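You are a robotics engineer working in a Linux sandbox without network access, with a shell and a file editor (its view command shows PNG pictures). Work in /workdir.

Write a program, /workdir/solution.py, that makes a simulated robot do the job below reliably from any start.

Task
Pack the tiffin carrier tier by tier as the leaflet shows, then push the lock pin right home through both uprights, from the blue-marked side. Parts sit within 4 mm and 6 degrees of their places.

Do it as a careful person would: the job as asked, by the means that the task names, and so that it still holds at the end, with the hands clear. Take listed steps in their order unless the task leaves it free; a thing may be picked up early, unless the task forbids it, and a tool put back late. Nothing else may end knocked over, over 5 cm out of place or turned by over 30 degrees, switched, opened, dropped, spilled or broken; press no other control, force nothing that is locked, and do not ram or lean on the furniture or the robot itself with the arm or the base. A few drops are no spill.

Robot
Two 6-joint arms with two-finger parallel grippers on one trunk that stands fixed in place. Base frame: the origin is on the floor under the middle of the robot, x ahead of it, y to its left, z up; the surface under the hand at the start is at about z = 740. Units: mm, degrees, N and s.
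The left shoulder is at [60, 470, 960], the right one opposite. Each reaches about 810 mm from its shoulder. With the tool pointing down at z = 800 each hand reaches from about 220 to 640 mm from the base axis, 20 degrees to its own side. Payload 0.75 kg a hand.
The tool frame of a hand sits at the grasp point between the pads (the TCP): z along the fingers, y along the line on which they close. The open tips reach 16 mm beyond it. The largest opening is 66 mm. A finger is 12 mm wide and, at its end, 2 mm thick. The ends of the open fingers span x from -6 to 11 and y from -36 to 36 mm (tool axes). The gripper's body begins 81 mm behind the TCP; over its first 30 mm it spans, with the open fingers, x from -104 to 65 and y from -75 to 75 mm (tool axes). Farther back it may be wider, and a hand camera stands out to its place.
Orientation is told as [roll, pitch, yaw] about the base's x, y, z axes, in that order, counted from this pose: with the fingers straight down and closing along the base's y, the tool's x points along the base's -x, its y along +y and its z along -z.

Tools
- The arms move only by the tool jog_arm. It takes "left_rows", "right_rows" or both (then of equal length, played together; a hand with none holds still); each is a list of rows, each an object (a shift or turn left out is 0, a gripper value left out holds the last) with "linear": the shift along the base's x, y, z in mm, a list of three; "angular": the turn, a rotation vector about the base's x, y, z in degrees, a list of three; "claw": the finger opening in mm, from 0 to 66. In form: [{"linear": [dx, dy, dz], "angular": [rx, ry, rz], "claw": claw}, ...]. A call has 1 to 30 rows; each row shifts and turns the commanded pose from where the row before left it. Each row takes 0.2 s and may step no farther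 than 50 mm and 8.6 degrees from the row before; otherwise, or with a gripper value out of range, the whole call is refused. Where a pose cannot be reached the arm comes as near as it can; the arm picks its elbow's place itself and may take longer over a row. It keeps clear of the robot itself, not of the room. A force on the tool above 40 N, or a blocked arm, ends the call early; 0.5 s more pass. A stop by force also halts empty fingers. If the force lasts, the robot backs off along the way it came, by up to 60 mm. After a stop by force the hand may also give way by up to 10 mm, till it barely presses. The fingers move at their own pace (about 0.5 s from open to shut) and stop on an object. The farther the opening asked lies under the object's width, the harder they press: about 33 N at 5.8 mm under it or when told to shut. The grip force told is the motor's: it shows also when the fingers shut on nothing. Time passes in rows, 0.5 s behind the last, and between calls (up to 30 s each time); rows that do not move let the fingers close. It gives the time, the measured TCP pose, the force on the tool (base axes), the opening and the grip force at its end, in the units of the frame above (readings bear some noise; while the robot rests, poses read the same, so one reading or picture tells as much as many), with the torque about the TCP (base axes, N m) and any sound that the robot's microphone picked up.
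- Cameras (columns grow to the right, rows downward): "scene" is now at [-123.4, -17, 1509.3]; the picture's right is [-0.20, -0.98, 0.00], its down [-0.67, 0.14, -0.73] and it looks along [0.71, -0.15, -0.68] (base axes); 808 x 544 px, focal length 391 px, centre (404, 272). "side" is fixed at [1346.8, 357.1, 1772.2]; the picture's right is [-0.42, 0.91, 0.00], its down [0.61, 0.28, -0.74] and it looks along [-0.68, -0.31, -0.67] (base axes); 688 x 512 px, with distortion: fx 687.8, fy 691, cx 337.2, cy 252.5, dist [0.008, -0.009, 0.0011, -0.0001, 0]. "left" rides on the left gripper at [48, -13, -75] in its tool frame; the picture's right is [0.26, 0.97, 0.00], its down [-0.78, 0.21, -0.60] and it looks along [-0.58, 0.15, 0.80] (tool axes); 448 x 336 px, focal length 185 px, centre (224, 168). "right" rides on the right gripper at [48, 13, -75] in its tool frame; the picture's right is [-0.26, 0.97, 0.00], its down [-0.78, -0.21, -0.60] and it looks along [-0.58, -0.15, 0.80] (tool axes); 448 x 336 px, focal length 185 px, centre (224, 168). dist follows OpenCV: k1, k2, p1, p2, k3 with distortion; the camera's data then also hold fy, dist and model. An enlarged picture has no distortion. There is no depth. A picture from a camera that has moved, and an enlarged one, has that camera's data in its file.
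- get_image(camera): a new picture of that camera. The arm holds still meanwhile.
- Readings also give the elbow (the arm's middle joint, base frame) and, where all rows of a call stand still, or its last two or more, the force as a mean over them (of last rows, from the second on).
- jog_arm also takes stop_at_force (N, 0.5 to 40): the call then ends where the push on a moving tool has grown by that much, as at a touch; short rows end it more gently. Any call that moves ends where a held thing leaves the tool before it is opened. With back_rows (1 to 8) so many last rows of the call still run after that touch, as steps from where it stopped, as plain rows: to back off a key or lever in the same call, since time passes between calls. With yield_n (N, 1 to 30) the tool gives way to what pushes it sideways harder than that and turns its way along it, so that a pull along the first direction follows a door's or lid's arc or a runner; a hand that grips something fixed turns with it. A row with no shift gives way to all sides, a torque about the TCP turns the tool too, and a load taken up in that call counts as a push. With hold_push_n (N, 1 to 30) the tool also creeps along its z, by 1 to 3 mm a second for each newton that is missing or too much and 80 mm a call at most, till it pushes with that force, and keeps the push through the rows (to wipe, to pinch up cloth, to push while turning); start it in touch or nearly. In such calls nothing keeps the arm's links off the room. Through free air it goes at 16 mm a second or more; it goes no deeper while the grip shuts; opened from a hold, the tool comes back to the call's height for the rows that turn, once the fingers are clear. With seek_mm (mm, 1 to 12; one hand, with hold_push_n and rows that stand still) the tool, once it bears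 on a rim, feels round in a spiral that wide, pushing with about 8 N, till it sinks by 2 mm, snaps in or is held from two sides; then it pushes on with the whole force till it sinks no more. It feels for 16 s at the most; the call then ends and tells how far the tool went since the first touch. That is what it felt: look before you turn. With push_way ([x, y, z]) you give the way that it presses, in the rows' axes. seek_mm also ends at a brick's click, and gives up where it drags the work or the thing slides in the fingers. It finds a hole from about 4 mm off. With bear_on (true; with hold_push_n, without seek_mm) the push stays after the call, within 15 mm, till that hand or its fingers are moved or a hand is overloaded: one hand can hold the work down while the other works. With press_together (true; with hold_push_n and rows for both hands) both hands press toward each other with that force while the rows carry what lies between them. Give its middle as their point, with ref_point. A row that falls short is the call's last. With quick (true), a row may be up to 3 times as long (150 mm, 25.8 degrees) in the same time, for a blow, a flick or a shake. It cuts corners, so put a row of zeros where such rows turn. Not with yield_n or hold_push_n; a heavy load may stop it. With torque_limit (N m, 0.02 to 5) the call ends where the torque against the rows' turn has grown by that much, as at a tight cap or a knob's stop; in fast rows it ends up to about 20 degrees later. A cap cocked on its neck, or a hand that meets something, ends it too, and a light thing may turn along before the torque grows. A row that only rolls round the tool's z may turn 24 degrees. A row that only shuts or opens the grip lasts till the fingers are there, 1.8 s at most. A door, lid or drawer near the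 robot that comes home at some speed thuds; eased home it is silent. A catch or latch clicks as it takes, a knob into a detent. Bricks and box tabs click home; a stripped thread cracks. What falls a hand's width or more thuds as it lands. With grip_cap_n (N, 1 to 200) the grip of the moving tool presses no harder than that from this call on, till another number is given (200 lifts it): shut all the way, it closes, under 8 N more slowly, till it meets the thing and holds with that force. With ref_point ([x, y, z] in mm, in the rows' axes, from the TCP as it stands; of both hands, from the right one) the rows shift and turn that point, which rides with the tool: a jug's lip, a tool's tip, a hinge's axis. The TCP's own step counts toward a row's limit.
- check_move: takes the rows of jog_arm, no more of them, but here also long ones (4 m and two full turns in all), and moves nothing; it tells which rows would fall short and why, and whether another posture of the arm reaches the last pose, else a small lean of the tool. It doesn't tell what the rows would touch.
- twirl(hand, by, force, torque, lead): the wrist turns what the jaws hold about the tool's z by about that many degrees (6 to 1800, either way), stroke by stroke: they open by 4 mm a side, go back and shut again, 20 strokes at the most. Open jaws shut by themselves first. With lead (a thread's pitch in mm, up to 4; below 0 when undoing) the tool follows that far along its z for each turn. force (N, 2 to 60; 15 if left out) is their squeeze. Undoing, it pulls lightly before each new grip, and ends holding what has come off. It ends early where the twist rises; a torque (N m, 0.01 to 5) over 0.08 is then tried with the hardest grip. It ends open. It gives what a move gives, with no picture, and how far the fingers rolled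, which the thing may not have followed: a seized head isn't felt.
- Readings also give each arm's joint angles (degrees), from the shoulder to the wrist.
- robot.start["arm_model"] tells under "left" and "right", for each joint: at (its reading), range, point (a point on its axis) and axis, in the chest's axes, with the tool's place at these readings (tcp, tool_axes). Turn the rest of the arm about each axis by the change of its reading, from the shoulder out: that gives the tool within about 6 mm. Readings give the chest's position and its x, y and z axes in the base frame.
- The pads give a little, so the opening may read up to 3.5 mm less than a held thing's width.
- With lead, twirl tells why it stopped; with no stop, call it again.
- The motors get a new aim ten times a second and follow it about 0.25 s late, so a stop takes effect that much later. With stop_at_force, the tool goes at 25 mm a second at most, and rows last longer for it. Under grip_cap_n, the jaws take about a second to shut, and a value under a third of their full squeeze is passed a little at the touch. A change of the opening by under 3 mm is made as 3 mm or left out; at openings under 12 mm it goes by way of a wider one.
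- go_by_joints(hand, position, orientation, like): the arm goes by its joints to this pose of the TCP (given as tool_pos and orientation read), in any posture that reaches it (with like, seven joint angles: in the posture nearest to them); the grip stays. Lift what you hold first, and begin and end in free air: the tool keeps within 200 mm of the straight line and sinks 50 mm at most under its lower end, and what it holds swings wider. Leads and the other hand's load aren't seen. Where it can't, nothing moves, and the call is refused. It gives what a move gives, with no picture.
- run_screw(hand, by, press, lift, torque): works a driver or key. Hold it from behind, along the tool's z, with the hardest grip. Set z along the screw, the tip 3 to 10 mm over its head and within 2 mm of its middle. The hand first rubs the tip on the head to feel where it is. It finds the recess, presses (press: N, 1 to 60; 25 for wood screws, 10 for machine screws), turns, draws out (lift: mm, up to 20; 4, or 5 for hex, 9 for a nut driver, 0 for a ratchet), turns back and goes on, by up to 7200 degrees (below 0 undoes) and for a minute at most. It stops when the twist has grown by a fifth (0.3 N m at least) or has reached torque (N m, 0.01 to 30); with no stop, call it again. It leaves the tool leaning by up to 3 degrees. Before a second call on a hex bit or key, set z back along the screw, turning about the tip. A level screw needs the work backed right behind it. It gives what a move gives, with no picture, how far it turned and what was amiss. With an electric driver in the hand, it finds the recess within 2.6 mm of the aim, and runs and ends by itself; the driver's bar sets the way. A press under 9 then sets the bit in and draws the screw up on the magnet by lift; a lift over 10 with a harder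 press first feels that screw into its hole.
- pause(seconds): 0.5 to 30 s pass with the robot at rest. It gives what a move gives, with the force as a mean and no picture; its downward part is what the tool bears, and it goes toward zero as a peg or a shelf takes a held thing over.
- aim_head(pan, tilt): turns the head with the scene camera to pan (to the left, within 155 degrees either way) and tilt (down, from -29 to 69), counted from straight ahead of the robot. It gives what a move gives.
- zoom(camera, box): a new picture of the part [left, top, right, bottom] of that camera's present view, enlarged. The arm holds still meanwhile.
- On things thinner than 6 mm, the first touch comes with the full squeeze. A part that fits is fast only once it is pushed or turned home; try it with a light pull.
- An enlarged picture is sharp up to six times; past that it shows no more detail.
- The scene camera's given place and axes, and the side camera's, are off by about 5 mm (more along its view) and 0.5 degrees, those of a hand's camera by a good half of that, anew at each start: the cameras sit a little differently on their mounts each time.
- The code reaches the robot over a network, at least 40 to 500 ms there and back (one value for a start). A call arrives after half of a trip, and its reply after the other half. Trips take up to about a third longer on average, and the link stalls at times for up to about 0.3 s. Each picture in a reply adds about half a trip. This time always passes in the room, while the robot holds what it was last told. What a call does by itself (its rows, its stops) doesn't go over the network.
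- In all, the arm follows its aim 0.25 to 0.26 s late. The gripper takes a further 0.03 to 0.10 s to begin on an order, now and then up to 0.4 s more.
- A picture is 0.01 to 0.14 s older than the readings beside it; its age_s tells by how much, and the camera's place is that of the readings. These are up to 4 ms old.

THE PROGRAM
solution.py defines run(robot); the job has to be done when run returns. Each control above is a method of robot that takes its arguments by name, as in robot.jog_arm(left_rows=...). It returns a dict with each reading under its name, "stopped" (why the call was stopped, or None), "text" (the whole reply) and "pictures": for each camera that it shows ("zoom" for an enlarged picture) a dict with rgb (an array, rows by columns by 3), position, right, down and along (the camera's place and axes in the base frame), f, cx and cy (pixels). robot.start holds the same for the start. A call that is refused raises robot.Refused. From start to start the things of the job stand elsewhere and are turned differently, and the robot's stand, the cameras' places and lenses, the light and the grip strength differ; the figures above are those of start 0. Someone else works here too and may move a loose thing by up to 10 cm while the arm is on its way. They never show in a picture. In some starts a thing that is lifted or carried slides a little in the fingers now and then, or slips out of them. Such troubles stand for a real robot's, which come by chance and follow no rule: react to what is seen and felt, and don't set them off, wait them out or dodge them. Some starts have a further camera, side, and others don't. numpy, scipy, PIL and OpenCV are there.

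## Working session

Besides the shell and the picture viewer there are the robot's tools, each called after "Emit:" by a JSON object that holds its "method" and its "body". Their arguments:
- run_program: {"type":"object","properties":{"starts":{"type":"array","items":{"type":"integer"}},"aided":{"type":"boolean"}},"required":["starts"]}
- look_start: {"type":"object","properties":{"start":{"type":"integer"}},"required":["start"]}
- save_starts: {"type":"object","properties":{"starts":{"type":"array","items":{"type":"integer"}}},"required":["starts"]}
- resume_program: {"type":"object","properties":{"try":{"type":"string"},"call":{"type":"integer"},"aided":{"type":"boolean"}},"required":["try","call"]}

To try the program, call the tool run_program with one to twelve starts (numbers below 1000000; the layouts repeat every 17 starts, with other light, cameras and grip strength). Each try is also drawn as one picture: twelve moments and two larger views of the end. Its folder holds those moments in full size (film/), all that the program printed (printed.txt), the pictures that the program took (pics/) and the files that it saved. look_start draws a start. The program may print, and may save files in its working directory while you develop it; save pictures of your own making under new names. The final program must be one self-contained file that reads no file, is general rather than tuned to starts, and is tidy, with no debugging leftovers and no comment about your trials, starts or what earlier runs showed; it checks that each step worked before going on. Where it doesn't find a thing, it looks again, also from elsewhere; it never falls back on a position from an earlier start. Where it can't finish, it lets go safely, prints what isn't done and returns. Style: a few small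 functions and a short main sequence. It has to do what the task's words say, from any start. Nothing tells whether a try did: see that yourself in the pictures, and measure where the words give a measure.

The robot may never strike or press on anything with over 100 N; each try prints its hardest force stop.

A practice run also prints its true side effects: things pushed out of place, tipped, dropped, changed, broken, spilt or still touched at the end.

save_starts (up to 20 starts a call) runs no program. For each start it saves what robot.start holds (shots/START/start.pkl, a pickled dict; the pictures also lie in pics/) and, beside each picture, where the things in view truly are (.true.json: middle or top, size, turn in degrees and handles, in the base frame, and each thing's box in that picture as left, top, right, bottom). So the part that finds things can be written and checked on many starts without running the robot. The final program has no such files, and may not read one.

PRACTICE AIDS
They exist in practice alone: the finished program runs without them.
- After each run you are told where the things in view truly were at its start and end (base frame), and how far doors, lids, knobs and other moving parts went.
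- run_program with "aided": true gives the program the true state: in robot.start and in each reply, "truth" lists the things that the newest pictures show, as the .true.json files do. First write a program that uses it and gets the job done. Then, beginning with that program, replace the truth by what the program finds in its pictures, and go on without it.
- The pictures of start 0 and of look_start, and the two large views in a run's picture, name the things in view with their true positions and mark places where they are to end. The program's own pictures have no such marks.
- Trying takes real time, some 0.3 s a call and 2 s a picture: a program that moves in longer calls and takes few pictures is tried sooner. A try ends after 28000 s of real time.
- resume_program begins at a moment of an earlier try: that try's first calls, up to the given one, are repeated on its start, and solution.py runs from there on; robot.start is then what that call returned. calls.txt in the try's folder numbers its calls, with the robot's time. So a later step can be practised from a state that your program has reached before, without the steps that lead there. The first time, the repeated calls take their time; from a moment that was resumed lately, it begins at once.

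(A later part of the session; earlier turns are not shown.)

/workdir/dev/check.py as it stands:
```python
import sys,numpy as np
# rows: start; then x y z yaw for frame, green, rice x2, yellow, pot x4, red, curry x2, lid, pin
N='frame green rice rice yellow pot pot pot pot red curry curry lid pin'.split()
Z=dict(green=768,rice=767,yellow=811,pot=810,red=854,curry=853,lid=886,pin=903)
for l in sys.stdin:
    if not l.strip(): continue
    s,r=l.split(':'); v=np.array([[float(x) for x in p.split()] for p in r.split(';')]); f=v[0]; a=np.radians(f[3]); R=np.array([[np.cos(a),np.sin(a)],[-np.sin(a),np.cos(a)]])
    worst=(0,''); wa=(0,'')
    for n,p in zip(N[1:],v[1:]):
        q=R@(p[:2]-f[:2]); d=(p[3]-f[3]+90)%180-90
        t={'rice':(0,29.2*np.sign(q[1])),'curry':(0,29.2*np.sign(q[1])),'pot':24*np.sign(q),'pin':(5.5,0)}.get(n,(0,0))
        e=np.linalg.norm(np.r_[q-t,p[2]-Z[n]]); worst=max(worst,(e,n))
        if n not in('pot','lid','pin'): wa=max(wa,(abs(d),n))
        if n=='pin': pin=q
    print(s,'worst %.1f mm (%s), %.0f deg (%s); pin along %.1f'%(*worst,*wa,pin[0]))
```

Emit:
{"method": "run_program", "body": {"starts": [151,152,153,154,155,156,157,158,159,160,161,162]}}

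```text
start 151: the program ran to its end; ended at 1330 s after 673 calls; force stops 0; side effects: none; picture: runs/045_start151/film.png
truly, at the start (base frame, mm): tiffin frame middle [441.0, 72.0, 829.0], turned 88.0 degrees; green tier middle [333.0, 274.0, 773.0], turned 48.0 degrees; rice box middle [562.0, -82.0, 766.0], turned -173.0 degrees; rice box middle [554.0, -368.0, 765.0], turned 79.0 degrees; yellow tier middle [264.0, 469.0, 773.0], turned -83.0 degrees; chutney pot middle [357.0, -401.0, 757.0], turned 15.0 degrees; chutney pot middle [377.0, -184.0, 766.0], turned -90.0 degrees; chutney pot middle [377.0, -256.0, 766.0], turned -90.0 degrees; chutney pot middle [274.0, -350.0, 763.0], turned 86.0 degrees; red tier middle [471.0, 429.0, 773.0], turned 48.0 degrees; curry box middle [454.0, -151.0, 766.0], turned -90.0 degrees; curry box middle [454.0, -289.0, 766.0], turned -90.0 degrees; tiffin lid middle [479.0, 282.0, 762.0], turned -87.0 degrees; lock pin middle [313.0, -222.0, 761.0], turned 93.0 degrees; pot board middle [425.0, -220.0, 750.0], turned -90.0 degrees; tier board middle [402.0, 352.0, 744.0], turned -87.0 degrees
truly, at the end (base frame, mm): tiffin frame middle [308.0, 0.0, 829.0], turned -105.0 degrees; green tier middle [309.0, 1.0, 768.0], turned -105.0 degrees; rice box middle [280.0, 7.0, 767.0], turned 75.0 degrees; rice box middle [337.0, -6.0, 767.0], turned -104.0 degrees; yellow tier middle [308.0, 0.0, 811.0], turned 76.0 degrees; chutney pot middle [325.0, -29.0, 810.0], turned -119.0 degrees; chutney pot middle [337.0, 18.0, 810.0], turned -89.0 degrees; chutney pot middle [291.0, 30.0, 810.0], turned -30.0 degrees; chutney pot middle [279.0, -17.0, 810.0], turned 82.0 degrees; red tier middle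 [308.0, 0.0, 854.0], turned -104.0 degrees; curry box middle [279.0, 7.0, 853.0], turned 76.0 degrees; curry box middle [337.0, -7.0, 853.0], turned -104.0 degrees; tiffin lid middle [308.0, 0.0, 886.0], turned -86.0 degrees; lock pin middle [306.0, -5.0, 903.0], turned -131.0 degrees
The carrier is packed and locked.

start 152: the program ran to its end; ended at 1368 s after 783 calls; force stops 0; side effects: none; picture: runs/045_start152/film.png
truly, at the start (base frame, mm): tiffin frame middle [475.0, -98.0, 829.0], turned 83.0 degrees; green tier middle [373.0, 143.0, 773.0], turned 41.0 degrees; rice box middle [559.0, -283.0, 766.0], turned -47.0 degrees; rice box middle [494.0, -418.0, 766.0], turned -161.0 degrees; yellow tier middle [382.0, 289.0, 773.0], turned -49.0 degrees; chutney pot middle [350.0, -21.0, 757.0], turned 34.0 degrees; chutney pot middle [366.0, -315.0, 766.0], turned -155.0 degrees; chutney pot middle [389.0, -413.0, 766.0], turned 12.0 degrees; chutney pot middle [720.0, -376.0, 757.0], turned 79.0 degrees; red tier middle [528.0, 279.0, 773.0], turned 41.0 degrees; curry box middle [454.0, -301.0, 766.0], turned -90.0 degrees; curry box middle [609.0, -576.0, 757.0], turned -156.0 degrees; tiffin lid middle [519.0, 133.0, 762.0], turned -94.0 degrees; lock pin middle [313.0, -372.0, 761.0], turned 90.0 degrees; tier board middle [450.0, 211.0, 744.0], turned -94.0 degrees; pot board middle [425.0, -370.0, 750.0], turned -90.0 degrees
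truly, at the end (base frame, mm): tiffin frame middle [307.0, -53.0, 829.0], turned -88.0 degrees; green tier middle [306.0, -52.0, 768.0], turned -88.0 degrees; rice box middle [336.0, -52.0, 767.0], turned -89.0 degrees; rice box middle [278.0, -52.0, 767.0], turned 92.0 degrees; yellow tier middle [306.0, -52.0, 811.0], turned -88.0 degrees; chutney pot middle [284.0, -76.0, 810.0], turned -65.0 degrees; chutney pot middle [330.0, -27.0, 810.0], turned -108.0 degrees; chutney pot middle [281.0, -29.0, 810.0], turned 145.0 degrees; chutney pot middle [331.0, -75.0, 810.0], turned 17.0 degrees; red tier middle [307.0, -52.0, 854.0], turned -88.0 degrees; curry box middle [337.0, -51.0, 853.0], turned -88.0 degrees; curry box middle [279.0, -54.0, 853.0], turned 92.0 degrees; tiffin lid middle [307.0, -53.0, 886.0], turned -107.0 degrees; lock pin middle [308.0, -58.0, 903.0], turned -148.0 degrees
Looking again: the chutney pot is not seated
Looking again: the chutney pot is not seated
Looking again: the lock pin cannot be lined up
Looking again: the lock pin cannot be lined up
The carrier is packed and locked.

start 153: the program ran to its end; ended at 1375 s after 677 calls; force stops 0; side effects: none; picture: runs/045_start153/film.png
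truly, at the start (base frame, mm): tiffin frame middle [528.0, -103.0, 829.0], turned -121.0 degrees; green tier middle [397.0, 118.0, 773.0], turned 47.0 degrees; rice box middle [398.0, -572.0, 757.0], turned -169.0 degrees; rice box middle [584.0, -439.0, 766.0], turned -90.0 degrees; yellow tier middle [392.0, 264.0, 773.0], turned -43.0 degrees; chutney pot middle [352.0, -58.0, 757.0], turned 2.0 degrees; chutney pot middle [429.0, -345.0, 766.0], turned 83.0 degrees; chutney pot middle [427.0, -406.0, 766.0], turned -90.0 degrees; chutney pot middle [354.0, -163.0, 757.0], turned -118.0 degrees; red tier middle [538.0, 269.0, 773.0], turned 47.0 degrees; curry box middle [548.0, -328.0, 766.0], turned 169.0 degrees; curry box middle [504.0, -439.0, 766.0], turned -90.0 degrees; tiffin lid middle [609.0, 77.0, 762.0], turned -172.0 degrees; lock pin middle [363.0, -372.0, 761.0], turned 93.0 degrees; tier board middle [468.0, 194.0, 744.0], turned -88.0 degrees; pot board middle [475.0, -370.0, 750.0], turned -90.0 degrees
truly, at the end (base frame, mm): tiffin frame middle [359.0, -42.0, 829.0], turned -106.0 degrees; green tier middle [359.0, -42.0, 768.0], turned 75.0 degrees; rice box middle [387.0, -50.0, 767.0], turned -105.0 degrees; rice box middle [331.0, -35.0, 767.0], turned 74.0 degrees; yellow tier middle [360.0, -42.0, 811.0], turned -105.0 degrees; chutney pot middle [376.0, -72.0, 810.0], turned 75.0 degrees; chutney pot middle [390.0, -26.0, 810.0], turned 114.0 degrees; chutney pot middle [330.0, -58.0, 810.0], turned -151.0 degrees; chutney pot middle [342.0, -12.0, 810.0], turned -57.0 degrees; red tier middle [360.0, -42.0, 854.0], turned 75.0 degrees; curry box middle [331.0, -35.0, 853.0], turned 75.0 degrees; curry box middle [387.0,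 -51.0, 853.0], turned -105.0 degrees; tiffin lid middle [359.0, -41.0, 886.0], turned 174.0 degrees; lock pin middle [357.0, -47.0, 903.0], turned -138.0 degrees
Looking again: the lock pin cannot be lined up
The carrier is packed and locked.

start 154: the program ran to its end; ended at 1215 s after 755 calls; force stops 0; side effects: none; picture: runs/045_start154/film.png
truly, at the start (base frame, mm): tiffin frame middle [535.0, 14.0, 829.0], turned -37.0 degrees; green tier middle [461.0, 228.0, 773.0], turned 48.0 degrees; rice box middle [667.0, -165.0, 766.0], turned 72.0 degrees; rice box middle [675.0, -396.0, 764.0], turned -34.0 degrees; yellow tier middle [455.0, 373.0, 773.0], turned -42.0 degrees; chutney pot middle [525.0, -484.0, 757.0], turned -173.0 degrees; chutney pot middle [477.0, -234.0, 766.0], turned -90.0 degrees; chutney pot middle [477.0, -306.0, 766.0], turned -90.0 degrees; chutney pot middle [677.0, -289.0, 763.0], turned 92.0 degrees; red tier middle [600.0, 380.0, 773.0], turned 48.0 degrees; curry box middle [554.0, -201.0, 766.0], turned -90.0 degrees; curry box middle [554.0, -339.0, 766.0], turned -90.0 degrees; tiffin lid middle [607.0, 234.0, 762.0], turned -87.0 degrees; lock pin middle [413.0, -272.0, 761.0], turned 91.0 degrees; tier board middle [531.0, 304.0, 744.0], turned -87.0 degrees
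truly, at the end (base frame, mm): tiffin frame middle [395.0, -37.0, 829.0], turned -89.0 degrees; green tier middle [396.0, -37.0, 768.0], turned -90.0 degrees; rice box middle [425.0, -36.0, 767.0], turned -90.0 degrees; rice box middle [368.0, -37.0, 767.0], turned 90.0 degrees; yellow tier middle [396.0, -37.0, 811.0], turned -89.0 degrees; chutney pot middle [420.0, -13.0, 810.0], turned -111.0 degrees; chutney pot middle [372.0, -14.0, 810.0], turned 1.0 degrees; chutney pot middle [420.0, -61.0, 810.0], turned -180.0 degrees; chutney pot middle [372.0, -62.0, 810.0], turned -101.0 degrees; red tier middle [395.0, -38.0, 854.0], turned -89.0 degrees; curry box middle [423.0, -36.0, 853.0], turned -89.0 degrees; curry box middle [366.0, -37.0, 853.0], turned 90.0 degrees; tiffin lid middle [395.0, -37.0, 886.0], turned -117.0 degrees; lock pin middle [396.0, -43.0, 903.0], turned -115.0 degrees
The carrier is packed and locked.

start 155: the program ran to its end; ended at 1157 s after 654 calls; force stops 0; side effects: none; picture: runs/045_start155/film.png
truly, at the start (base frame, mm): tiffin frame middle [487.0, -76.0, 829.0], turned -170.0 degrees; green tier middle [419.0, 157.0, 773.0], turned 161.0 degrees; rice box middle [580.0, -254.0, 766.0], turned -87.0 degrees; rice box middle [651.0, -510.0, 757.0], turned 26.0 degrees; yellow tier middle [397.0, 417.0, 770.0], turned 0.0 degrees; chutney pot middle [349.0, -90.0, 757.0], turned -45.0 degrees; chutney pot middle [425.0, -297.0, 766.0], turned -87.0 degrees; chutney pot middle [429.0, -368.0, 766.0], turned -87.0 degrees; chutney pot middle [623.0, -147.0, 757.0], turned 97.0 degrees; red tier middle [624.0, 279.0, 772.0], turned 173.0 degrees; curry box middle [500.0, -259.0, 766.0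], turned -87.0 degrees; curry box middle [395.0, -506.0, 761.0], turned -155.0 degrees; tiffin lid middle [590.0, 140.0, 762.0], turned -90.0 degrees; lock pin middle [363.0, -338.0, 761.0], turned 95.0 degrees; pot board middle [475.0, -330.0, 750.0], turned -87.0 degrees; tier board middle [471.0, 234.0, 744.0], turned -97.0 degrees
truly, at the end (base frame, mm): tiffin frame middle [356.0, -34.0, 829.0], turned -120.0 degrees; green tier middle [355.0, -35.0, 768.0], turned -120.0 degrees; rice box middle [379.0, -49.0, 767.0], turned -120.0 degrees; rice box middle [330.0, -21.0, 767.0], turned 60.0 degrees; yellow tier middle [356.0, -35.0, 811.0], turned -120.0 degrees; chutney pot middle [364.0, -67.0, 810.0], turned -1.0 degrees; chutney pot middle [389.0, -26.0, 810.0], turned -71.0 degrees; chutney pot middle [347.0, -2.0, 810.0], turned -10.0 degrees; chutney pot middle [323.0, -43.0, 810.0], turned -98.0 degrees; red tier middle [356.0, -35.0, 854.0], turned 60.0 degrees; curry box middle [381.0, -50.0, 853.0], turned -120.0 degrees; curry box middle [331.0, -21.0, 853.0], turned 60.0 degrees; tiffin lid middle [356.0, -35.0, 886.0], turned -120.0 degrees; lock pin middle [353.0, -40.0, 903.0], turned -150.0 degrees
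Looking again: the yellow tier is not under the hand
The carrier is packed and locked.

start 156: the program ran to its end; ended at 1197 s after 702 calls; force stops 0; side effects: none; picture: runs/045_start156/film.png
truly, at the start (base frame, mm): tiffin frame middle [490.0, -77.0, 829.0], turned 11.0 degrees; green tier middle [452.0, 177.0, 773.0], turned 47.0 degrees; rice box middle [634.0, -54.0, 757.0], turned 85.0 degrees; rice box middle [655.0, -413.0, 762.0], turned -174.0 degrees; yellow tier middle [446.0, 323.0, 773.0], turned -43.0 degrees; chutney pot middle [631.0, -324.0, 762.0], turned -22.0 degrees; chutney pot middle [427.0, -284.0, 766.0], turned -90.0 degrees; chutney pot middle [440.0, -344.0, 766.0], turned -2.0 degrees; chutney pot middle [665.0, -219.0, 757.0], turned 62.0 degrees; red tier middle [592.0, 329.0, 773.0], turned 47.0 degrees; curry box middle [504.0, -251.0, 766.0], turned -90.0 degrees; curry box middle [464.0, -516.0, 757.0], turned -28.0 degrees; tiffin lid middle [598.0, 182.0, 762.0], turned -88.0 degrees; lock pin middle [363.0, -322.0, 761.0], turned 91.0 degrees; tier board middle [522.0, 253.0, 744.0], turned -88.0 degrees; pot board middle [475.0, -320.0, 750.0], turned -90.0 degrees
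truly, at the end (base frame, mm): tiffin frame middle [356.0, -55.0, 829.0], turned -91.0 degrees; green tier middle [356.0, -55.0, 768.0], turned 89.0 degrees; rice box middle [328.0, -54.0, 767.0], turned 89.0 degrees; rice box middle [385.0, -56.0, 767.0], turned -91.0 degrees; yellow tier middle [357.0, -56.0, 811.0], turned -90.0 degrees; chutney pot middle [332.0, -31.0, 810.0], turned 101.0 degrees; chutney pot middle [381.0, -79.0, 810.0], turned 165.0 degrees; chutney pot middle [381.0, -32.0, 810.0], turned 28.0 degrees; chutney pot middle [332.0, -79.0, 810.0], turned -30.0 degrees; red tier middle [357.0, -54.0, 854.0], turned -90.0 degrees; curry box middle [387.0, -55.0, 853.0], turned -90.0 degrees; curry box middle [328.0, -55.0, 853.0], turned 90.0 degrees; tiffin lid middle [357.0, -55.0, 886.0], turned -133.0 degrees; lock pin middle [357.0, -60.0, 903.0], turned -110.0 degrees
Looking again: the chutney pot is not under the hand
The carrier is packed and locked.

start 157: the program ran to its end; ended at 1286 s after 737 calls; force stops 0; side effects: none; picture: runs/045_start157/film.png
truly, at the start (base frame, mm): tiffin frame middle [405.0, 74.0, 829.0], turned -103.0 degrees; green tier middle [304.0, 262.0, 772.0], turned -85.0 degrees; rice box middle [581.0, 95.0, 757.0], turned 94.0 degrees; rice box middle [531.0, -347.0, 761.0], turned -123.0 degrees; yellow tier middle [352.0, 483.0, 773.0], turned -45.0 degrees; chutney pot middle [283.0, 15.0, 757.0], turned -102.0 degrees; chutney pot middle [367.0, -111.0, 766.0], turned -137.0 degrees; chutney pot middle [399.0, -209.0, 766.0], turned 36.0 degrees; chutney pot middle [666.0, -265.0, 757.0], turned 12.0 degrees; red tier middle [498.0, 483.0, 773.0], turned 45.0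 degrees; curry box middle [454.0, -101.0, 766.0], turned -90.0 degrees; curry box middle [370.0, -391.0, 757.0], turned -166.0 degrees; tiffin lid middle [498.0, 337.0, 762.0], turned -90.0 degrees; lock pin middle [313.0, -172.0, 761.0], turned 92.0 degrees; tier board middle [425.0, 410.0, 744.0], turned -90.0 degrees; pot board middle [425.0, -170.0, 750.0], turned -90.0 degrees
truly, at the end (base frame, mm): tiffin frame middle [298.0, 43.0, 829.0], turned -105.0 degrees; green tier middle [298.0, 41.0, 768.0], turned -105.0 degrees; rice box middle [326.0, 34.0, 767.0], turned -105.0 degrees; rice box middle [270.0, 49.0, 767.0], turned 75.0 degrees; yellow tier middle [298.0, 42.0, 811.0], turned -105.0 degrees; chutney pot middle [317.0, 13.0, 810.0], turned -117.0 degrees; chutney pot middle [328.0, 59.0, 810.0], turned -138.0 degrees; chutney pot middle [282.0, 72.0, 810.0], turned 110.0 degrees; chutney pot middle [269.0, 27.0, 810.0], turned -64.0 degrees; red tier middle [299.0, 42.0, 854.0], turned -105.0 degrees; curry box middle [328.0, 35.0, 853.0], turned -105.0 degrees; curry box middle [269.0, 50.0, 853.0], turned 75.0 degrees; tiffin lid middle [298.0, 43.0, 886.0], turned -135.0 degrees; lock pin middle [296.0, 37.0, 903.0], turned -163.0 degrees; tier board middle [425.0, 410.0, 744.0], turned -90.0 degrees
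The carrier is packed and locked.

start 158: the program ran to its end; ended at 1444 s after 758 calls; force stops 0; side effects: none; picture: runs/045_start158/film.png
truly, at the start (base frame, mm): tiffin frame middle [457.0, 74.0, 829.0], turned -19.0 degrees; green tier middle [360.0, 295.0, 773.0], turned 42.0 degrees; rice box middle [623.0, 105.0, 757.0], turned -74.0 degrees; rice box middle [689.0, -343.0, 757.0], turned 141.0 degrees; yellow tier middle [368.0, 440.0, 773.0], turned -48.0 degrees; chutney pot middle [316.0, -75.0, 757.0], turned -37.0 degrees; chutney pot middle [435.0, -169.0, 766.0], turned -88.0 degrees; chutney pot middle [437.0, -241.0, 766.0], turned -88.0 degrees; chutney pot middle [490.0, -448.0, 757.0], turned 171.0 degrees; red tier middle [514.0, 432.0, 773.0], turned 42.0 degrees; curry box middle [512.0, -133.0, 766.0], turned -89.0 degrees; curry box middle [528.0, -328.0, 766.0], turned 66.0 degrees; tiffin lid middle [506.0, 286.0, 762.0], turned -93.0 degrees; lock pin middle [372.0, -208.0, 761.0], turned 94.0 degrees; pot board middle [484.0, -203.0, 750.0], turned -88.0 degrees; tier board middle [437.0, 363.0, 744.0], turned -93.0 degrees
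truly, at the end (base frame, mm): tiffin frame middle [353.0, 5.0, 829.0], turned -119.0 degrees; green tier middle [354.0, 5.0, 768.0], turned -119.0 degrees; rice box middle [379.0, -9.0, 767.0], turned -119.0 degrees; rice box middle [328.0, 19.0, 767.0], turned 61.0 degrees; yellow tier middle [354.0, 5.0, 811.0], turned -118.0 degrees; chutney pot middle [321.0, -5.0, 810.0], turned -158.0 degrees; chutney pot middle [363.0, -28.0, 810.0], turned 153.0 degrees; chutney pot middle [343.0, 38.0, 810.0], turned -29.0 degrees; chutney pot middle [387.0, 15.0, 810.0], turned -156.0 degrees; red tier middle [354.0, 4.0, 854.0], turned -119.0 degrees; curry box middle [379.0, -9.0, 853.0], turned -119.0 degrees; curry box middle [328.0, 18.0, 853.0], turned 61.0 degrees; tiffin lid middle [354.0, 4.0, 886.0], turned -137.0 degrees; lock pin middle [350.0, 0.0, 903.0], turned -62.0 degrees
The carrier is packed and locked.

start 159: the program ran to its end; ended at 1234 s after 692 calls; force stops 0; side effects: none; picture: runs/045_start159/film.png
truly, at the start (base frame, mm): tiffin frame middle [512.0, 30.0, 829.0], turned 62.0 degrees; green tier middle [347.0, 286.0, 773.0], turned 42.0 degrees; rice box middle [534.0, -151.0, 766.0], turned -90.0 degrees; rice box middle [636.0, -326.0, 757.0], turned 0.0 degrees; yellow tier middle [355.0, 431.0, 773.0], turned -48.0 degrees; chutney pot middle [346.0, -71.0, 762.0], turned 166.0 degrees; chutney pot middle [377.0, -184.0, 766.0], turned -90.0 degrees; chutney pot middle [377.0, -256.0, 766.0], turned -90.0 degrees; chutney pot middle [403.0, -426.0, 757.0], turned 97.0 degrees; red tier middle [501.0, 423.0, 773.0], turned 42.0 degrees; curry box middle [454.0, -151.0, 766.0], turned -90.0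 degrees; curry box middle [508.0, -393.0, 763.0], turned 84.0 degrees; tiffin lid middle [542.0, 215.0, 762.0], turned -107.0 degrees; lock pin middle [313.0, -222.0, 761.0], turned 93.0 degrees; tier board middle [424.0, 354.0, 744.0], turned -93.0 degrees; pot board middle [425.0, -220.0, 750.0], turned -90.0 degrees
truly, at the end (base frame, mm): tiffin frame middle [303.0, 21.0, 829.0], turned -105.0 degrees; green tier middle [304.0, 21.0, 768.0], turned -104.0 degrees; rice box middle [274.0, 28.0, 767.0], turned 75.0 degrees; rice box middle [332.0, 14.0, 767.0], turned -105.0 degrees; yellow tier middle [303.0, 21.0, 811.0], turned -104.0 degrees; chutney pot middle [274.0, 4.0, 810.0], turned -100.0 degrees; chutney pot middle [287.0, 50.0, 810.0], turned -29.0 degrees; chutney pot middle [333.0, 39.0, 810.0], turned -74.0 degrees; chutney pot middle [321.0, -8.0, 810.0], turned -22.0 degrees; red tier middle [304.0, 21.0, 854.0], turned -104.0 degrees; curry box middle [332.0, 14.0, 853.0], turned -104.0 degrees; curry box middle [276.0, 29.0, 853.0], turned 76.0 degrees; tiffin lid middle [303.0, 21.0, 886.0], turned -137.0 degrees; lock pin middle [302.0, 15.0, 903.0], turned -134.0 degrees
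The carrier is packed and locked.

start 160: the program ran to its end; ended at 1372 s after 735 calls; force stops 0; side effects: none; picture: runs/045_start160/film.png
truly, at the start (base frame, mm): tiffin frame middle [547.0, -54.0, 829.0], turned 81.0 degrees; green tier middle [402.0, 187.0, 773.0], turned 45.0 degrees; rice box middle [632.0, -288.0, 764.0], turned -4.0 degrees; rice box middle [597.0, -379.0, 766.0], turned -25.0 degrees; yellow tier middle [402.0, 333.0, 773.0], turned -45.0 degrees; chutney pot middle [602.0, -176.0, 764.0], turned -120.0 degrees; chutney pot middle [427.0, -284.0, 766.0], turned -90.0 degrees; chutney pot middle [471.0, -351.0, 766.0], turned -155.0 degrees; chutney pot middle [377.0, -503.0, 757.0], turned 81.0 degrees; red tier middle [548.0, 333.0, 773.0], turned 45.0 degrees; curry box middle [504.0, -251.0, 766.0], turned -90.0 degrees; curry box middle [493.0, -502.0, 762.0], turned -87.0 degrees; tiffin lid middle [548.0, 187.0, 762.0], turned -90.0 degrees; lock pin middle [363.0, -322.0, 761.0], turned 87.0 degrees; tier board middle [475.0, 260.0, 744.0], turned -90.0 degrees; pot board middle [475.0, -320.0, 750.0], turned -90.0 degrees
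truly, at the end (base frame, mm): tiffin frame middle [357.0, -71.0, 829.0], turned -120.0 degrees; green tier middle [358.0, -72.0, 768.0], turned -120.0 degrees; rice box middle [333.0, -57.0, 767.0], turned 61.0 degrees; rice box middle [382.0, -86.0, 767.0], turned -120.0 degrees; yellow tier middle [357.0, -72.0, 811.0], turned -119.0 degrees; chutney pot middle [325.0, -80.0, 810.0], turned 49.0 degrees; chutney pot middle [389.0, -63.0, 810.0], turned -89.0 degrees; chutney pot middle [347.0, -38.0, 810.0], turned -89.0 degrees; chutney pot middle [367.0, -103.0, 810.0], turned -56.0 degrees; red tier middle [358.0, -72.0, 854.0], turned -120.0 degrees; curry box middle [332.0, -58.0, 853.0], turned 60.0 degrees; curry box middle [383.0, -86.0, 853.0], turned -120.0 degrees; tiffin lid middle [358.0, -73.0, 886.0], turned -120.0 degrees; lock pin middle [354.0, -76.0, 903.0], turned -148.0 degrees
Looking again: the chutney pot is not under the hand
Looking again: the chutney pot is not seated
Looking again: the lock pin cannot be lined up
The carrier is packed and locked.

start 161: the program ran to its end; ended at 1417 s after 750 calls; force stops 0; side effects: none; picture: runs/045_start161/film.png
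truly, at the start (base frame, mm): tiffin frame middle [552.0, 30.0, 829.0], turned 98.0 degrees; green tier middle [393.0, 276.0, 773.0], turned 47.0 degrees; rice box middle [379.0, 32.0, 757.0], turned 50.0 degrees; rice box middle [608.0, -312.0, 766.0], turned -56.0 degrees; yellow tier middle [387.0, 422.0, 773.0], turned -43.0 degrees; chutney pot middle [298.0, -250.0, 757.0], turned -2.0 degrees; chutney pot middle [427.0, -184.0, 766.0], turned -90.0 degrees; chutney pot middle [465.0, -261.0, 766.0], turned -62.0 degrees; chutney pot middle [421.0, -418.0, 757.0], turned 4.0 degrees; red tier middle [533.0, 428.0, 773.0], turned 47.0 degrees; curry box middle [504.0, -151.0, 766.0], turned -90.0 degrees; curry box middle [532.0, -424.0, 757.0], turned 167.0 degrees; tiffin lid middle [539.0, 282.0, 762.0], turned -88.0 degrees; lock pin middle [363.0, -222.0, 761.0], turned 91.0 degrees; pot board middle [475.0, -220.0, 750.0], turned -90.0 degrees; tier board middle [463.0, 352.0, 744.0], turned -88.0 degrees
truly, at the end (base frame, mm): tiffin frame middle [360.0, -7.0, 829.0], turned -119.0 degrees; green tier middle [360.0, -7.0, 768.0], turned -119.0 degrees; rice box middle [336.0, 7.0, 767.0], turned 62.0 degrees; rice box middle [386.0, -20.0, 767.0], turned -118.0 degrees; yellow tier middle [360.0, -6.0, 811.0], turned -118.0 degrees; chutney pot middle [370.0, -39.0, 810.0], turned -110.0 degrees; chutney pot middle [351.0, 26.0, 810.0], turned -29.0 degrees; chutney pot middle [327.0, -16.0, 810.0], turned 134.0 degrees; chutney pot middle [394.0, 4.0, 810.0], turned 38.0 degrees; red tier middle [361.0, -6.0, 854.0], turned -119.0 degrees; curry box middle [335.0, 9.0, 853.0], turned 61.0 degrees; curry box middle [387.0, -20.0, 853.0],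 turned -119.0 degrees; tiffin lid middle [360.0, -6.0, 886.0], turned -131.0 degrees; lock pin middle [359.0, -12.0, 903.0], turned -101.0 degrees
Looking again: the lid is not under the hand
The carrier is packed and locked.

start 162: the program ran to its end; ended at 1133 s after 695 calls; force stops 0; side effects: none; picture: runs/045_start162/film.png
truly, at the start (base frame, mm): tiffin frame middle [453.0, -14.0, 829.0], turned 13.0 degrees; green tier middle [351.0, 189.0, 773.0], turned 43.0 degrees; rice box middle [563.0, -181.0, 766.0], turned 141.0 degrees; rice box middle [537.0, -369.0, 766.0], turned -87.0 degrees; yellow tier middle [355.0, 335.0, 773.0], turned -47.0 degrees; chutney pot middle [697.0, -396.0, 757.0], turned 24.0 degrees; chutney pot middle [375.0, -272.0, 766.0], turned -87.0 degrees; chutney pot middle [378.0, -344.0, 766.0], turned -87.0 degrees; chutney pot middle [378.0, -205.0, 766.0], turned 65.0 degrees; red tier middle [501.0, 331.0, 773.0], turned 43.0 degrees; curry box middle [450.0, -235.0, 766.0], turned -87.0 degrees; curry box middle [330.0, -503.0, 757.0], turned -175.0 degrees; tiffin lid middle [497.0, 185.0, 762.0], turned -92.0 degrees; lock pin middle [313.0, -313.0, 761.0], turned 95.0 degrees; pot board middle [424.0, -305.0, 750.0], turned -87.0 degrees; tier board middle [426.0, 260.0, 744.0], turned -92.0 degrees
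truly, at the end (base frame, mm): tiffin frame middle [309.0, -54.0, 829.0], turned -90.0 degrees; green tier middle [309.0, -54.0, 768.0], turned -89.0 degrees; rice box middle [281.0, -52.0, 767.0], turned 90.0 degrees; rice box middle [338.0, -53.0, 767.0], turned -90.0 degrees; yellow tier middle [309.0, -53.0, 811.0], turned -90.0 degrees; chutney pot middle [285.0, -78.0, 810.0], turned -111.0 degrees; chutney pot middle [334.0, -30.0, 810.0], turned -58.0 degrees; chutney pot middle [333.0, -77.0, 810.0], turned -147.0 degrees; chutney pot middle [286.0, -29.0, 810.0], turned 155.0 degrees; red tier middle [309.0, -53.0, 854.0], turned -90.0 degrees; curry box middle [338.0, -54.0, 853.0], turned -90.0 degrees; curry box middle [280.0, -54.0, 853.0], turned 90.0 degrees; tiffin lid middle [309.0, -53.0, 886.0], turned -120.0 degrees; lock pin middle [309.0, -59.0, 903.0], turned -180.0 degrees
Looking again: the right arm was stopped: stopped in row 8 (right hand): the held thing left the tool; the commanded pose is now the measured one
The carrier is packed and locked.
```

```bash
cd /workdir && python3 dev/check.py <<'EOF'
151:308 0 829 -105;309 1 768 -105;280 7 767 75;337 -6 767 -104;308 0 811 76;325 -29 810 0;337 18 810 0;291 30 810 0;279 -17 810 0;308 0 854 -104;279 7 853 76;337 -7 853 -104;308 0 886 0;306 -5 903 0
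152:307 -53 829 -88;306 -52 768 -88;336 -52 767 -89;278 -52 767 92;306 -52 811 -88;284 -76 810 0;330 -27 810 0;281 -29 810 0;331 -75 810 0;307 -52 854 -88;337 -51 853 -88;279 -54 853 92;307 -53 886 0;308 -58 903 0
153:359 -42 829 -106;359 -42 768 75;387 -50 767 -105;331 -35 767 74;360 -42 811 -105;376 -72 810 0;390 -26 810 0;330 -58 810 0;342 -12 810 0;360 -42 854 75;331 -35 853 75;387 -51 853 -105;359 -41 886 0;357 -47 903 0
154:395 -37 829 -89;396 -37 768 -90;425 -36 767 -90;368 -37 767 90;396 -37 811 -89;420 -13 810 0;372 -14 810 0;420 -61 810 0;372 -62 810 0;395 -38 854 -89;423 -36 853 -89;366 -37 853 90;395 -37 886 0;396 -43 903 0
155:356 -34 829 -120;355 -35 768 -120;379 -49 767 -120;330 -21 767 60;356 -35 811 -120;364 -67 810 0;389 -26 810 0;347 -2 810 0;323 -43 810 0;356 -35 854 60;381 -50 853 -120;331 -21 853 60;356 -35 886 0;353 -40 903 0
156:356 -55 829 -91;356 -55 768 89;328 -54 767 89;385 -56 767 -91;357 -56 811 -90;332 -31 810 0;381 -79 810 0;381 -32 810 0;332 -79 810 0;357 -54 854 -90;387 -55 853 -90;328 -55 853 90;357 -55 886 0;357 -60 903 0
157:298 43 829 -105;298 41 768 -105;326 34 767 -105;270 49 767 75;298 42 811 -105;317 13 810 0;328 59 810 0;282 72 810 0;269 27 810 0;299 42 854 -105;328 35 853 -105;269 50 853 75;298 43 886 0;296 37 903 0
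158:353 5 829 -119;354 5 768 -119;379 -9 767 -119;328 19 767 61;354 5 811 -118;321 -5 810 0;363 -28 810 0;343 38 810 0;387 15 810 0;354 4 854 -119;379 -9 853 -119;328 18 853 61;354 4 886 0;350 0 903 0
159:303 21 829 -105;304 21 768 -104;274 28 767 75;332 14 767 -105;303 21 811 -104;274 4 810 0;287 50 810 0;333 39 810 0;321 -8 810 0;304 21 854 -104;332 14 853 -104;276 29 853 76;303 21 886 0;302 15 903 0
160:357 -71 829 -120;358 -72 768 -120;333 -57 767 61;382 -86 767 -120;357 -72 811 -119;325 -80 810 0;389 -63 810 0;347 -38 810 0;367 -103 810 0;358 -72 854 -120;332 -58 853 60;383 -86 853 -120;358 -73 886 0;354 -76 903 0
161:360 -7 829 -119;360 -7 768 -119;336 7 767 62;386 -20 767 -118;360 -6 811 -118;370 -39 810 0;351 26 810 0;327 -16 810 0;394 4 810 0;361 -6 854 -119;335 9 853 61;387 -20 853 -119;360 -6 886 0;359 -12 903 0
162:309 -54 829 -90;309 -54 768 -89;281 -52 767 90;338 -53 767 -90;309 -53 811 -90;285 -78 810 0;334 -30 810 0;333 -77 810 0;286 -29 810 0;309 -53 854 -90;338 -54 853 -90;280 -54 853 90;309 -53 886 0;309 -59 903 0
EOF
grep -c "cannot be lined up" runs/0[34]*_start*/printed.txt | grep -v ":0" | tr '\n' ' '; echo; grep -l "lock pin cannot be lined" runs/0[34]*_start*/printed.txt
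```

```text
151 worst 1.7 mm (rice), 1 deg (yellow); pin along 5.3
152 worst 2.0 mm (rice), 1 deg (rice); pin along 5.0
153 worst 1.4 mm (pot), 1 deg (yellow); pin along 5.4
154 worst 2.3 mm (rice), 1 deg (rice); pin along 6.0
155 worst 2.3 mm (rice), 0 deg (yellow); pin along 6.7
156 worst 1.9 mm (curry), 1 deg (yellow); pin along 5.0
157 worst 2.1 mm (pot), 0 deg (yellow); pin along 6.3
158 worst 1.5 mm (pot), 1 deg (yellow); pin along 5.8
159 worst 1.3 mm (curry), 1 deg (yellow); pin along 6.1
160 worst 2.2 mm (lid), 1 deg (yellow); pin along 5.8
161 worst 2.1 mm (pot), 1 deg (yellow); pin along 4.9
162 worst 2.3 mm (rice), 1 deg (green); pin along 5.0
runs/031_start72/printed.txt:2 runs/031_start74/printed.txt:3 runs/032_start88/printed.txt:1 runs/040_start119/printed.txt:1 runs/043_start131/printed.txt:1 runs/045_start152/printed.txt:2 runs/045_start153/printed.txt:1 runs/045_start160/printed.txt:1 
runs/031_start72/printed.txt
runs/031_start74/printed.txt
runs/032_start88/printed.txt
runs/040_start119/printed.txt
runs/045_start152/printed.txt
runs/045_start153/printed.txt
runs/045_start160/printed.txt
```

View /workdir/runs/045_start155/film.png

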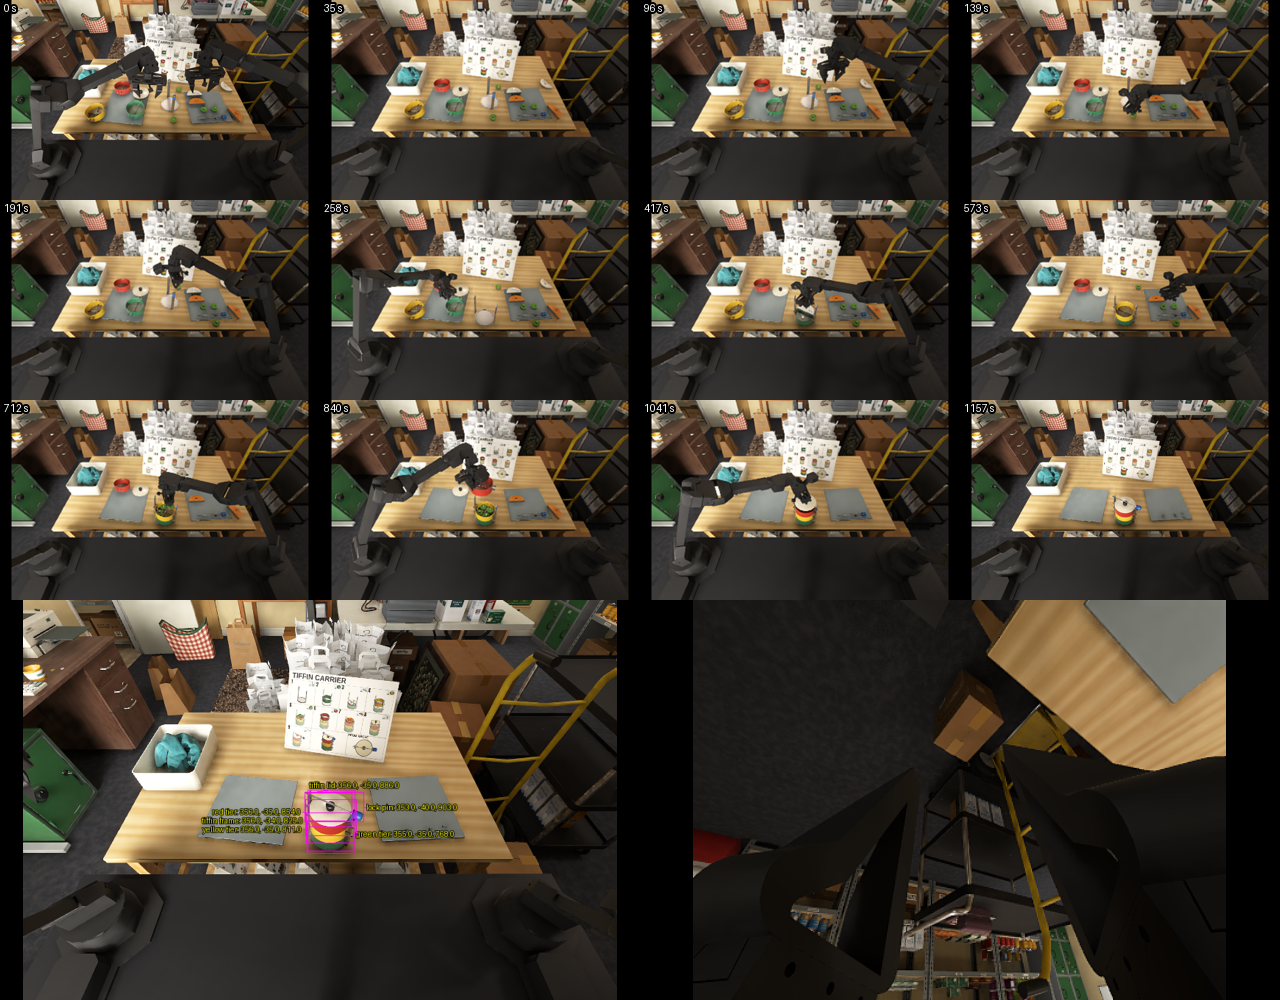

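```bash
cd /workdir && tail -n 150 runs/045_start152/calls.txt | cut -c1-110 | awk 'NR%1==0' | head -150
```

```text
634 1110.3 s jog_arm
635 1110.5 s zoom
636 1118.0 s jog_arm
637 1124.5 s jog_arm
638 1124.7 s zoom
639 1125.1 s zoom
640 1125.7 s zoom
641 1127.7 s jog_arm
642 1130.8 s jog_arm
643 1131.1 s zoom
644 1131.7 s zoom
645 1134.5 s jog_arm
646 1134.8 s zoom
647 1135.3 s zoom
648 1138.8 s jog_arm
649 1139.0 s zoom
650 1139.7 s zoom
651 1141.4 s jog_arm
652 1144.9 s jog_arm
653 1145.1 s zoom
654 1145.9 s zoom
655 1148.8 s jog_arm
656 1155.5 s jog_arm
657 1159.4 s jog_arm
658 1166.3 s jog_arm
659 1169.2 s jog_arm
660 1170.6 s jog_arm
661 1170.8 s zoom
662 1173.6 s jog_arm
663 1173.8 s zoom
664 1176.4 s jog_arm
665 1176.6 s zoom
666 1178.1 s jog_arm
667 1179.5 s jog_arm
668 1182.0 s jog_arm
669 1182.2 s zoom
670 1188.8 s jog_arm
671 1188.9 s zoom
672 1189.4 s zoom
673 1189.9 s zoom
674 1192.1 s jog_arm
675 1192.3 s zoom
676 1192.9 s zoom
677 1195.7 s jog_arm
678 1196.0 s zoom
679 1196.5 s zoom
680 1199.9 s jog_arm
681 1200.1 s zoom
682 1200.7 s zoom
683 1202.3 s jog_arm
684 1202.5 s zoom
685 1203.0 s zoom
686 1204.8 s jog_arm
687 1208.3 s jog_arm
688 1208.5 s zoom
689 1209.3 s zoom
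690 1216.4 s jog_arm
691 1220.7 s jog_arm
692 1227.0 s jog_arm
693 1228.5 s jog_arm
694 1228.7 s zoom
695 1231.3 s jog_arm
696 1231.5 s zoom
697 1234.2 s jog_arm
698 1234.3 s zoom
699 1236.0 s jog_arm
700 1238.5 s jog_arm
701 1238.7 s zoom
702 1243.2 s jog_arm
703 1243.3 s zoom
704 1243.8 s zoom
705 1244.5 s zoom
706 1247.0 s jog_arm
707 1249.9 s jog_arm
708 1251.2 s jog_arm
709 1252.4 s jog_arm
710 1252.6 s zoom
711 1253.2 s zoom
712 1256.2 s jog_arm
713 1258.4 s jog_arm
714 1260.5 s jog_arm
715 1262.0 s jog_arm
716 1262.2 s zoom
717 1262.8 s zoom
718 1263.7 s zoom
719 1266.2 s jog_arm
720 1270.2 s jog_arm
721 1270.3 s zoom
722 1270.7 s get_image
723 1274.6 s jog_arm
724 1274.8 s zoom
725 1275.1 s zoom
726 1275.7 s zoom
727 1278.3 s jog_arm
728 1281.2 s jog_arm
729 1282.7 s jog_arm
730 1283.9 s jog_arm
731 1285.2 s jog_arm
732 1285.4 s zoom
733 1286.1 s zoom
734 1287.9 s jog_arm
735 1289.2 s jog_arm
736 1289.4 s zoom
737 1289.9 s zoom
738 1292.9 s jog_arm
739 1295.0 s jog_arm
740 1296.9 s jog_arm
741 1299.0 s jog_arm
742 1299.2 s zoom
743 1299.7 s zoom
744 1300.8 s zoom
745 1303.5 s jog_arm
746 1307.2 s jog_arm
747 1307.4 s zoom
748 1307.7 s get_image
749 1311.7 s jog_arm
750 1311.9 s zoom
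751 1312.2 s zoom
752 1313.0 s zoom
753 1315.5 s jog_arm
754 1318.4 s jog_arm
755 1319.7 s jog_arm
756 1319.9 s zoom
757 1320.4 s zoom
758 1323.3 s jog_arm
759 1323.5 s zoom
760 1324.0 s zoom
761 1329.8 s jog_arm
762 1330.1 s zoom
763 1330.6 s zoom
764 1336.7 s jog_arm
765 1337.9 s jog_arm
766 1338.1 s zoom
767 1338.7 s zoom
768 1343.0 s jog_arm
769 1343.2 s zoom
770 1343.6 s zoom
771 1346.3 s jog_arm
772 1346.6 s zoom
773 1347.0 s zoom
774 1349.9 s jog_arm
775 1350.1 s zoom
776 1350.7 s zoom
777 1352.7 s jog_arm
778 1356.2 s jog_arm
779 1356.4 s zoom
780 1357.1 s zoom
781 1364.2 s jog_arm
782 1367.2 s jog_arm
783 1367.4 s zoom
```

```bash
cd /workdir && n=$(grep -n "lock pin cannot" runs/040_start119/log.txt | head -1 | cut -d: -f1); sed -n "$((n-48)),$((n+2))p" runs/040_start119/log.txt | cut -c1-190
```

```text
539  978    right/lock pin True sc 0.82 n 138 d [ 2.7  2.9  2.4  0.1 -0.3  0.5] err [ 2.8  0.4 -1.1] h-1.1 l0.1/90
540  981  move right 7 to [ 367.1 -449.8  807.1] miss [ 1.5  0.3 -0.7] [ 0.  -0.   0.2] q [  3.  12. 129.   1.  40. -89.] F [1.5, -0.4, 2.9] o 39.8
541  981    right/lock pin True sc 0.80 n 137 d [ 0.4 -0.2  0.1  0.  -0.   0.1] err [ 2.7  0.5 -1. ] h-1.1 l0.1/90
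542  984  move right 7 to [ 366.6 -449.8  771.4] miss [ 1.   0.1 -1.5] [ 0.  -0.1 -0.2] q [  3.  18. 130.   2.  34. -89.] F [1.8, 0.3, 3.6] o 39.8
543  984    right/lock pin True sc 0.80 n 132 d [ 0.2  0.2 -0.5 -0.  -0.   0.2] err [ 2.5  0.5 -1.1] h-0.9 l0.1/90
544  985  move right 1 to [ 366.2 -449.9  771.9] miss [ 0.5  0.1 -0.9] [ 0.1 -0.1 -0. ] q [  3.  18. 130.   2.  33. -89.] F [6.7, -0.7, -4.8] o 39.8
545  987  claw 0 22.7
546  989  move right 7 to [ 366.9 -450.2  798.3] miss [ 1.7 -0.3  0.9] [0.2 0.2 0.1] q [  3.  13. 129.   1.  38. -89.] F [1.1, -1.2, -6.4] o 22.7
547  989    right/lock pin True sc 0.84 n 132 d [ 0.   0.3  0.4 -0.   0.2 -0. ] err [ 2.1  1.3 -1.3] h52.0 l0.3/90
547  989   choose lock pin 1 ('0.2', 'lock pin', 'right', 'lean 0', 24, array([ 367.1, -449.7,  786. ]), array([ 358.2, -125.4,  904.2]), '90', 'in') 
547  989 PLAN ('0.2', 'lock pin', 'right', 'lean 0', 24, array([ 367.1, -449.7,  786. ]), array([ 358.2, -125.4,  904.2]), '90', 'in') cpu 0
547  989 PUT_IN lock pin
547  989   tight 4
548  994  move right 15 to [ 355.3 -302.1  947.8] miss [-3.6 -0.5  1.5] [0.5 0.2 0.3] q [ 29.   0. 111.   1.  69. -63.] F [0.4, -0.6, -5.2] o 22.7
549  994    right/lock pin True sc 0.81 n 132 d [ 0.1 -0.1 -0.1 -0.  -0.1  0.1] err [ 1.3  1.5 -0.6] h34.2 l0.4/90
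550  994    right/frame True sc 0.79 n 197 d [ 1.2 -0.4 -1.8 -0.1 -0.6  0.1] err [0.6 1.2 0.5] h0.4 l0.1/0
550  994    right/red tier True sc 0.82 n 65 d [-1.9 -0.1 -0.9 -0.2 -0.  -0.2] err [ 0.5  1.  -0. ] h0.5 l0.1/0
550  994    right/lock pin True sc 0.76 n 132 d [ 0.1 -0.1 -0.2 -0.  -0.   0.1] err [ 1.3  1.3 -0.4] h32.3 l0.6/90
551  994    scene/frame True sc 0.80 n 261 d [ 0.1  0.4 -0.7  0.1  0.   0. ] err [0.5 1.2 0.5] h0.3 l0.1/0
551  994    scene/red tier True sc 0.85 n 143 d [ 0.  -0.6  1.4  0.5 -0.2 -0. ] err [ 0.5  0.9 -0. ] h0.6 l0.0/0
551  994    scene/lock pin True sc 0.88 n 119 d [0.5 1.  2.5 0.  0.3 0.1] err [ 1.5  0.9 -0.9] h29.4 l0.5/90
552  997  move right 6 to [ 357.6 -302.5  915.3] miss [-1.4 -0.7 -0.9] [-0.4  0.3 -0.1] q [ 29.   4. 114.   1.  64. -63.] F [0.2, 1.2, 3.5] o 22.7
552  997 LINE_UP lock pin 160 1
553 1000  move right 9 to [ 359.9 -285.5  917.2] miss [1.  0.3 1. ] [-0.   0.1 -0.2] q [ 31.   5. 112.   1.  65. -61.] F [-6.7, -5.4, -1.5] o 22.7
554 1001  move right 1 to [ 358.5 -285.5  916.3] miss [-0.5  0.3  0.1] [ 0.2 -0.   0.3] q [ 31.   5. 112.   1.  64. -61.] F [8.6, 4.4, -1.5] o 22.7
555 1001    right/frame True sc 0.81 n 209 d [ 0.2  0.1 -0.4  0.1 -0.1  0. ] err [0.6 1.1 0.5] h0.4 l0.0/0
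555 1001    right/red tier True sc 0.81 n 74 d [-0.4 -0.3  0.2 -0.4 -0.2  0.1] err [ 0.5  0.9 -0. ] h0.7 l0.0/0
555 1001    right/lock pin True sc 0.78 n 132 d [ 0.2  0.1 -0.5 -0.  -0.3  0.3] err [1.2 0.9 3.4] h42.4 l0.4/93
556 1001    scene/frame True sc 0.81 n 261 d [ 0.1  0.5 -0.9  0.2  0.  -0. ] err [0.6 1.1 0.5] h0.5 l0.0/0
556 1001    scene/red tier True sc 0.85 n 143 d [-0.  -0.5  1.2  0.4 -0.2 -0.1] err [ 0.5  0.9 -0. ] h0.7 l0.0/0
556 1001    scene/lock pin True sc 0.85 n 118 d [ 0.8  1.6  2.  -0.   1.3  0.9] err [0.6 0.9 2.3] h42.8 l0.6/93
557 1004  move right 1 to [ 358.9 -286.3  916.8] miss [-0.5 -0.3  0.4] [-0.1 -0.   0.1] q [ 30.   5. 112.   2.  64. -61.] F [4.6, 3.4, -0.8] o 22.7
558 1004    right/frame True sc 0.80 n 207 d [-0.   0.2 -0.9  0.1 -0.2  0.1] err [0.5 1.  0.5] h0.5 l0.0/0
558 1004    right/red tier True sc 0.81 n 77 d [-0.9 -0.4 -0.2 -0.4 -0.2 -0.2] err [ 0.4  0.8 -0. ] h0.7 l0.0/0
558 1004    right/lock pin True sc 0.81 n 132 d [ 0.2 -0.1 -0.4 -0.  -0.2 -0.4] err [1.  1.3 2.8] h52.0 l0.3/92
559 1004    scene/frame True sc 0.80 n 262 d [-0.1  0.5 -0.7  0.1  0.  -0.1] err [0.5 1.1 0.5] h0.5 l0.0/0
559 1004    scene/red tier True sc 0.85 n 143 d [ 0.  -0.3  1.   0.4 -0.2 -0.2] err [ 0.5  0.9 -0. ] h0.6 l0.0/0
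559 1004    scene/lock pin True sc 0.84 n 118 d [ 0.7  1.3  1.3 -0.   1.   0.5] err [0.5 1.4 1.9] h52.3 l0.4/92
559 1004 LINE_UP lock pin 147 2
560 1007  move right 8 to [ 361.8 -281.4  915.4] miss [ 2.6 -8.4 -1.1] [-0.2  0.8  0.5] q [ 31.   6. 111.   2.  65. -60.] F [-7.5, -10.7, -0.9] o 22.7
561 1010  move right 6 to [ 361.9 -280.6  915.9] miss [ 2.7 -7.5 -0.6] [-0.1  0.8  0.7] q [ 31.   6. 111.   2.  65. -59.] F [-0.6, -7.7, -5.3] o 22.7
562 1012  move right 6 to [ 359.2 -271.5  917.6] miss [-0.   1.5  1.1] [ 0.1 -0.3 -0. ] q [ 32.   6. 111.   2.  64. -60.] F [3.8, -2.5, -2.6] o 22.7
563 1012    right/frame True sc 0.71 n 208 d [-0.2 -1.8  1.5  0.  -0.1 -0.6] err [ 1.2 -9.7  0.5] h0.8 l0.0/0
563 1012    right/red tier True sc 0.79 0.55 n 66 d [-10.8  -0.6  -0.9  -0.3   0.   -0.1] err [ 0.8  0.6 -0. ] h-0.2 l0.0/0
563 1012    right/lock pin True sc 0.76 n 128 d [ 0.1 -0.1 -0.3  0.   0.1 -0.3] err [1.7 0.8 2. ] h53.2 l0.2/92
564 1012    scene/frame True sc 0.79 n 254 d [-1.   0.1 -1.1  0.2  0.   0.2] err [0.4 0.8 0.4] h0.7 l0.0/0
564 1012    scene/red tier True sc 0.81 n 145 d [-0.  -0.4  1.   0.5 -0.2 -0.2] err [ 0.3  1.6 -0.1] h-0.1 l0.0/0
564 1012    scene/lock pin True sc 0.87 n 111 d [-0.3 -0.7 -1.2 -0.   1.3  0.5] err [1.3 1.  0.2] h52.3 l1.3/92
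564 1012 PRINT Looking again: the lock pin cannot be lined up
564 1012 REGROUP
565 1012    right/lock pin True sc 0.79 n 132 d [ 0.  -0.1 -0.1 -0.  -0.7 -0.1] err [1.5 1.  1.2] h52.2 l0.6/92
```

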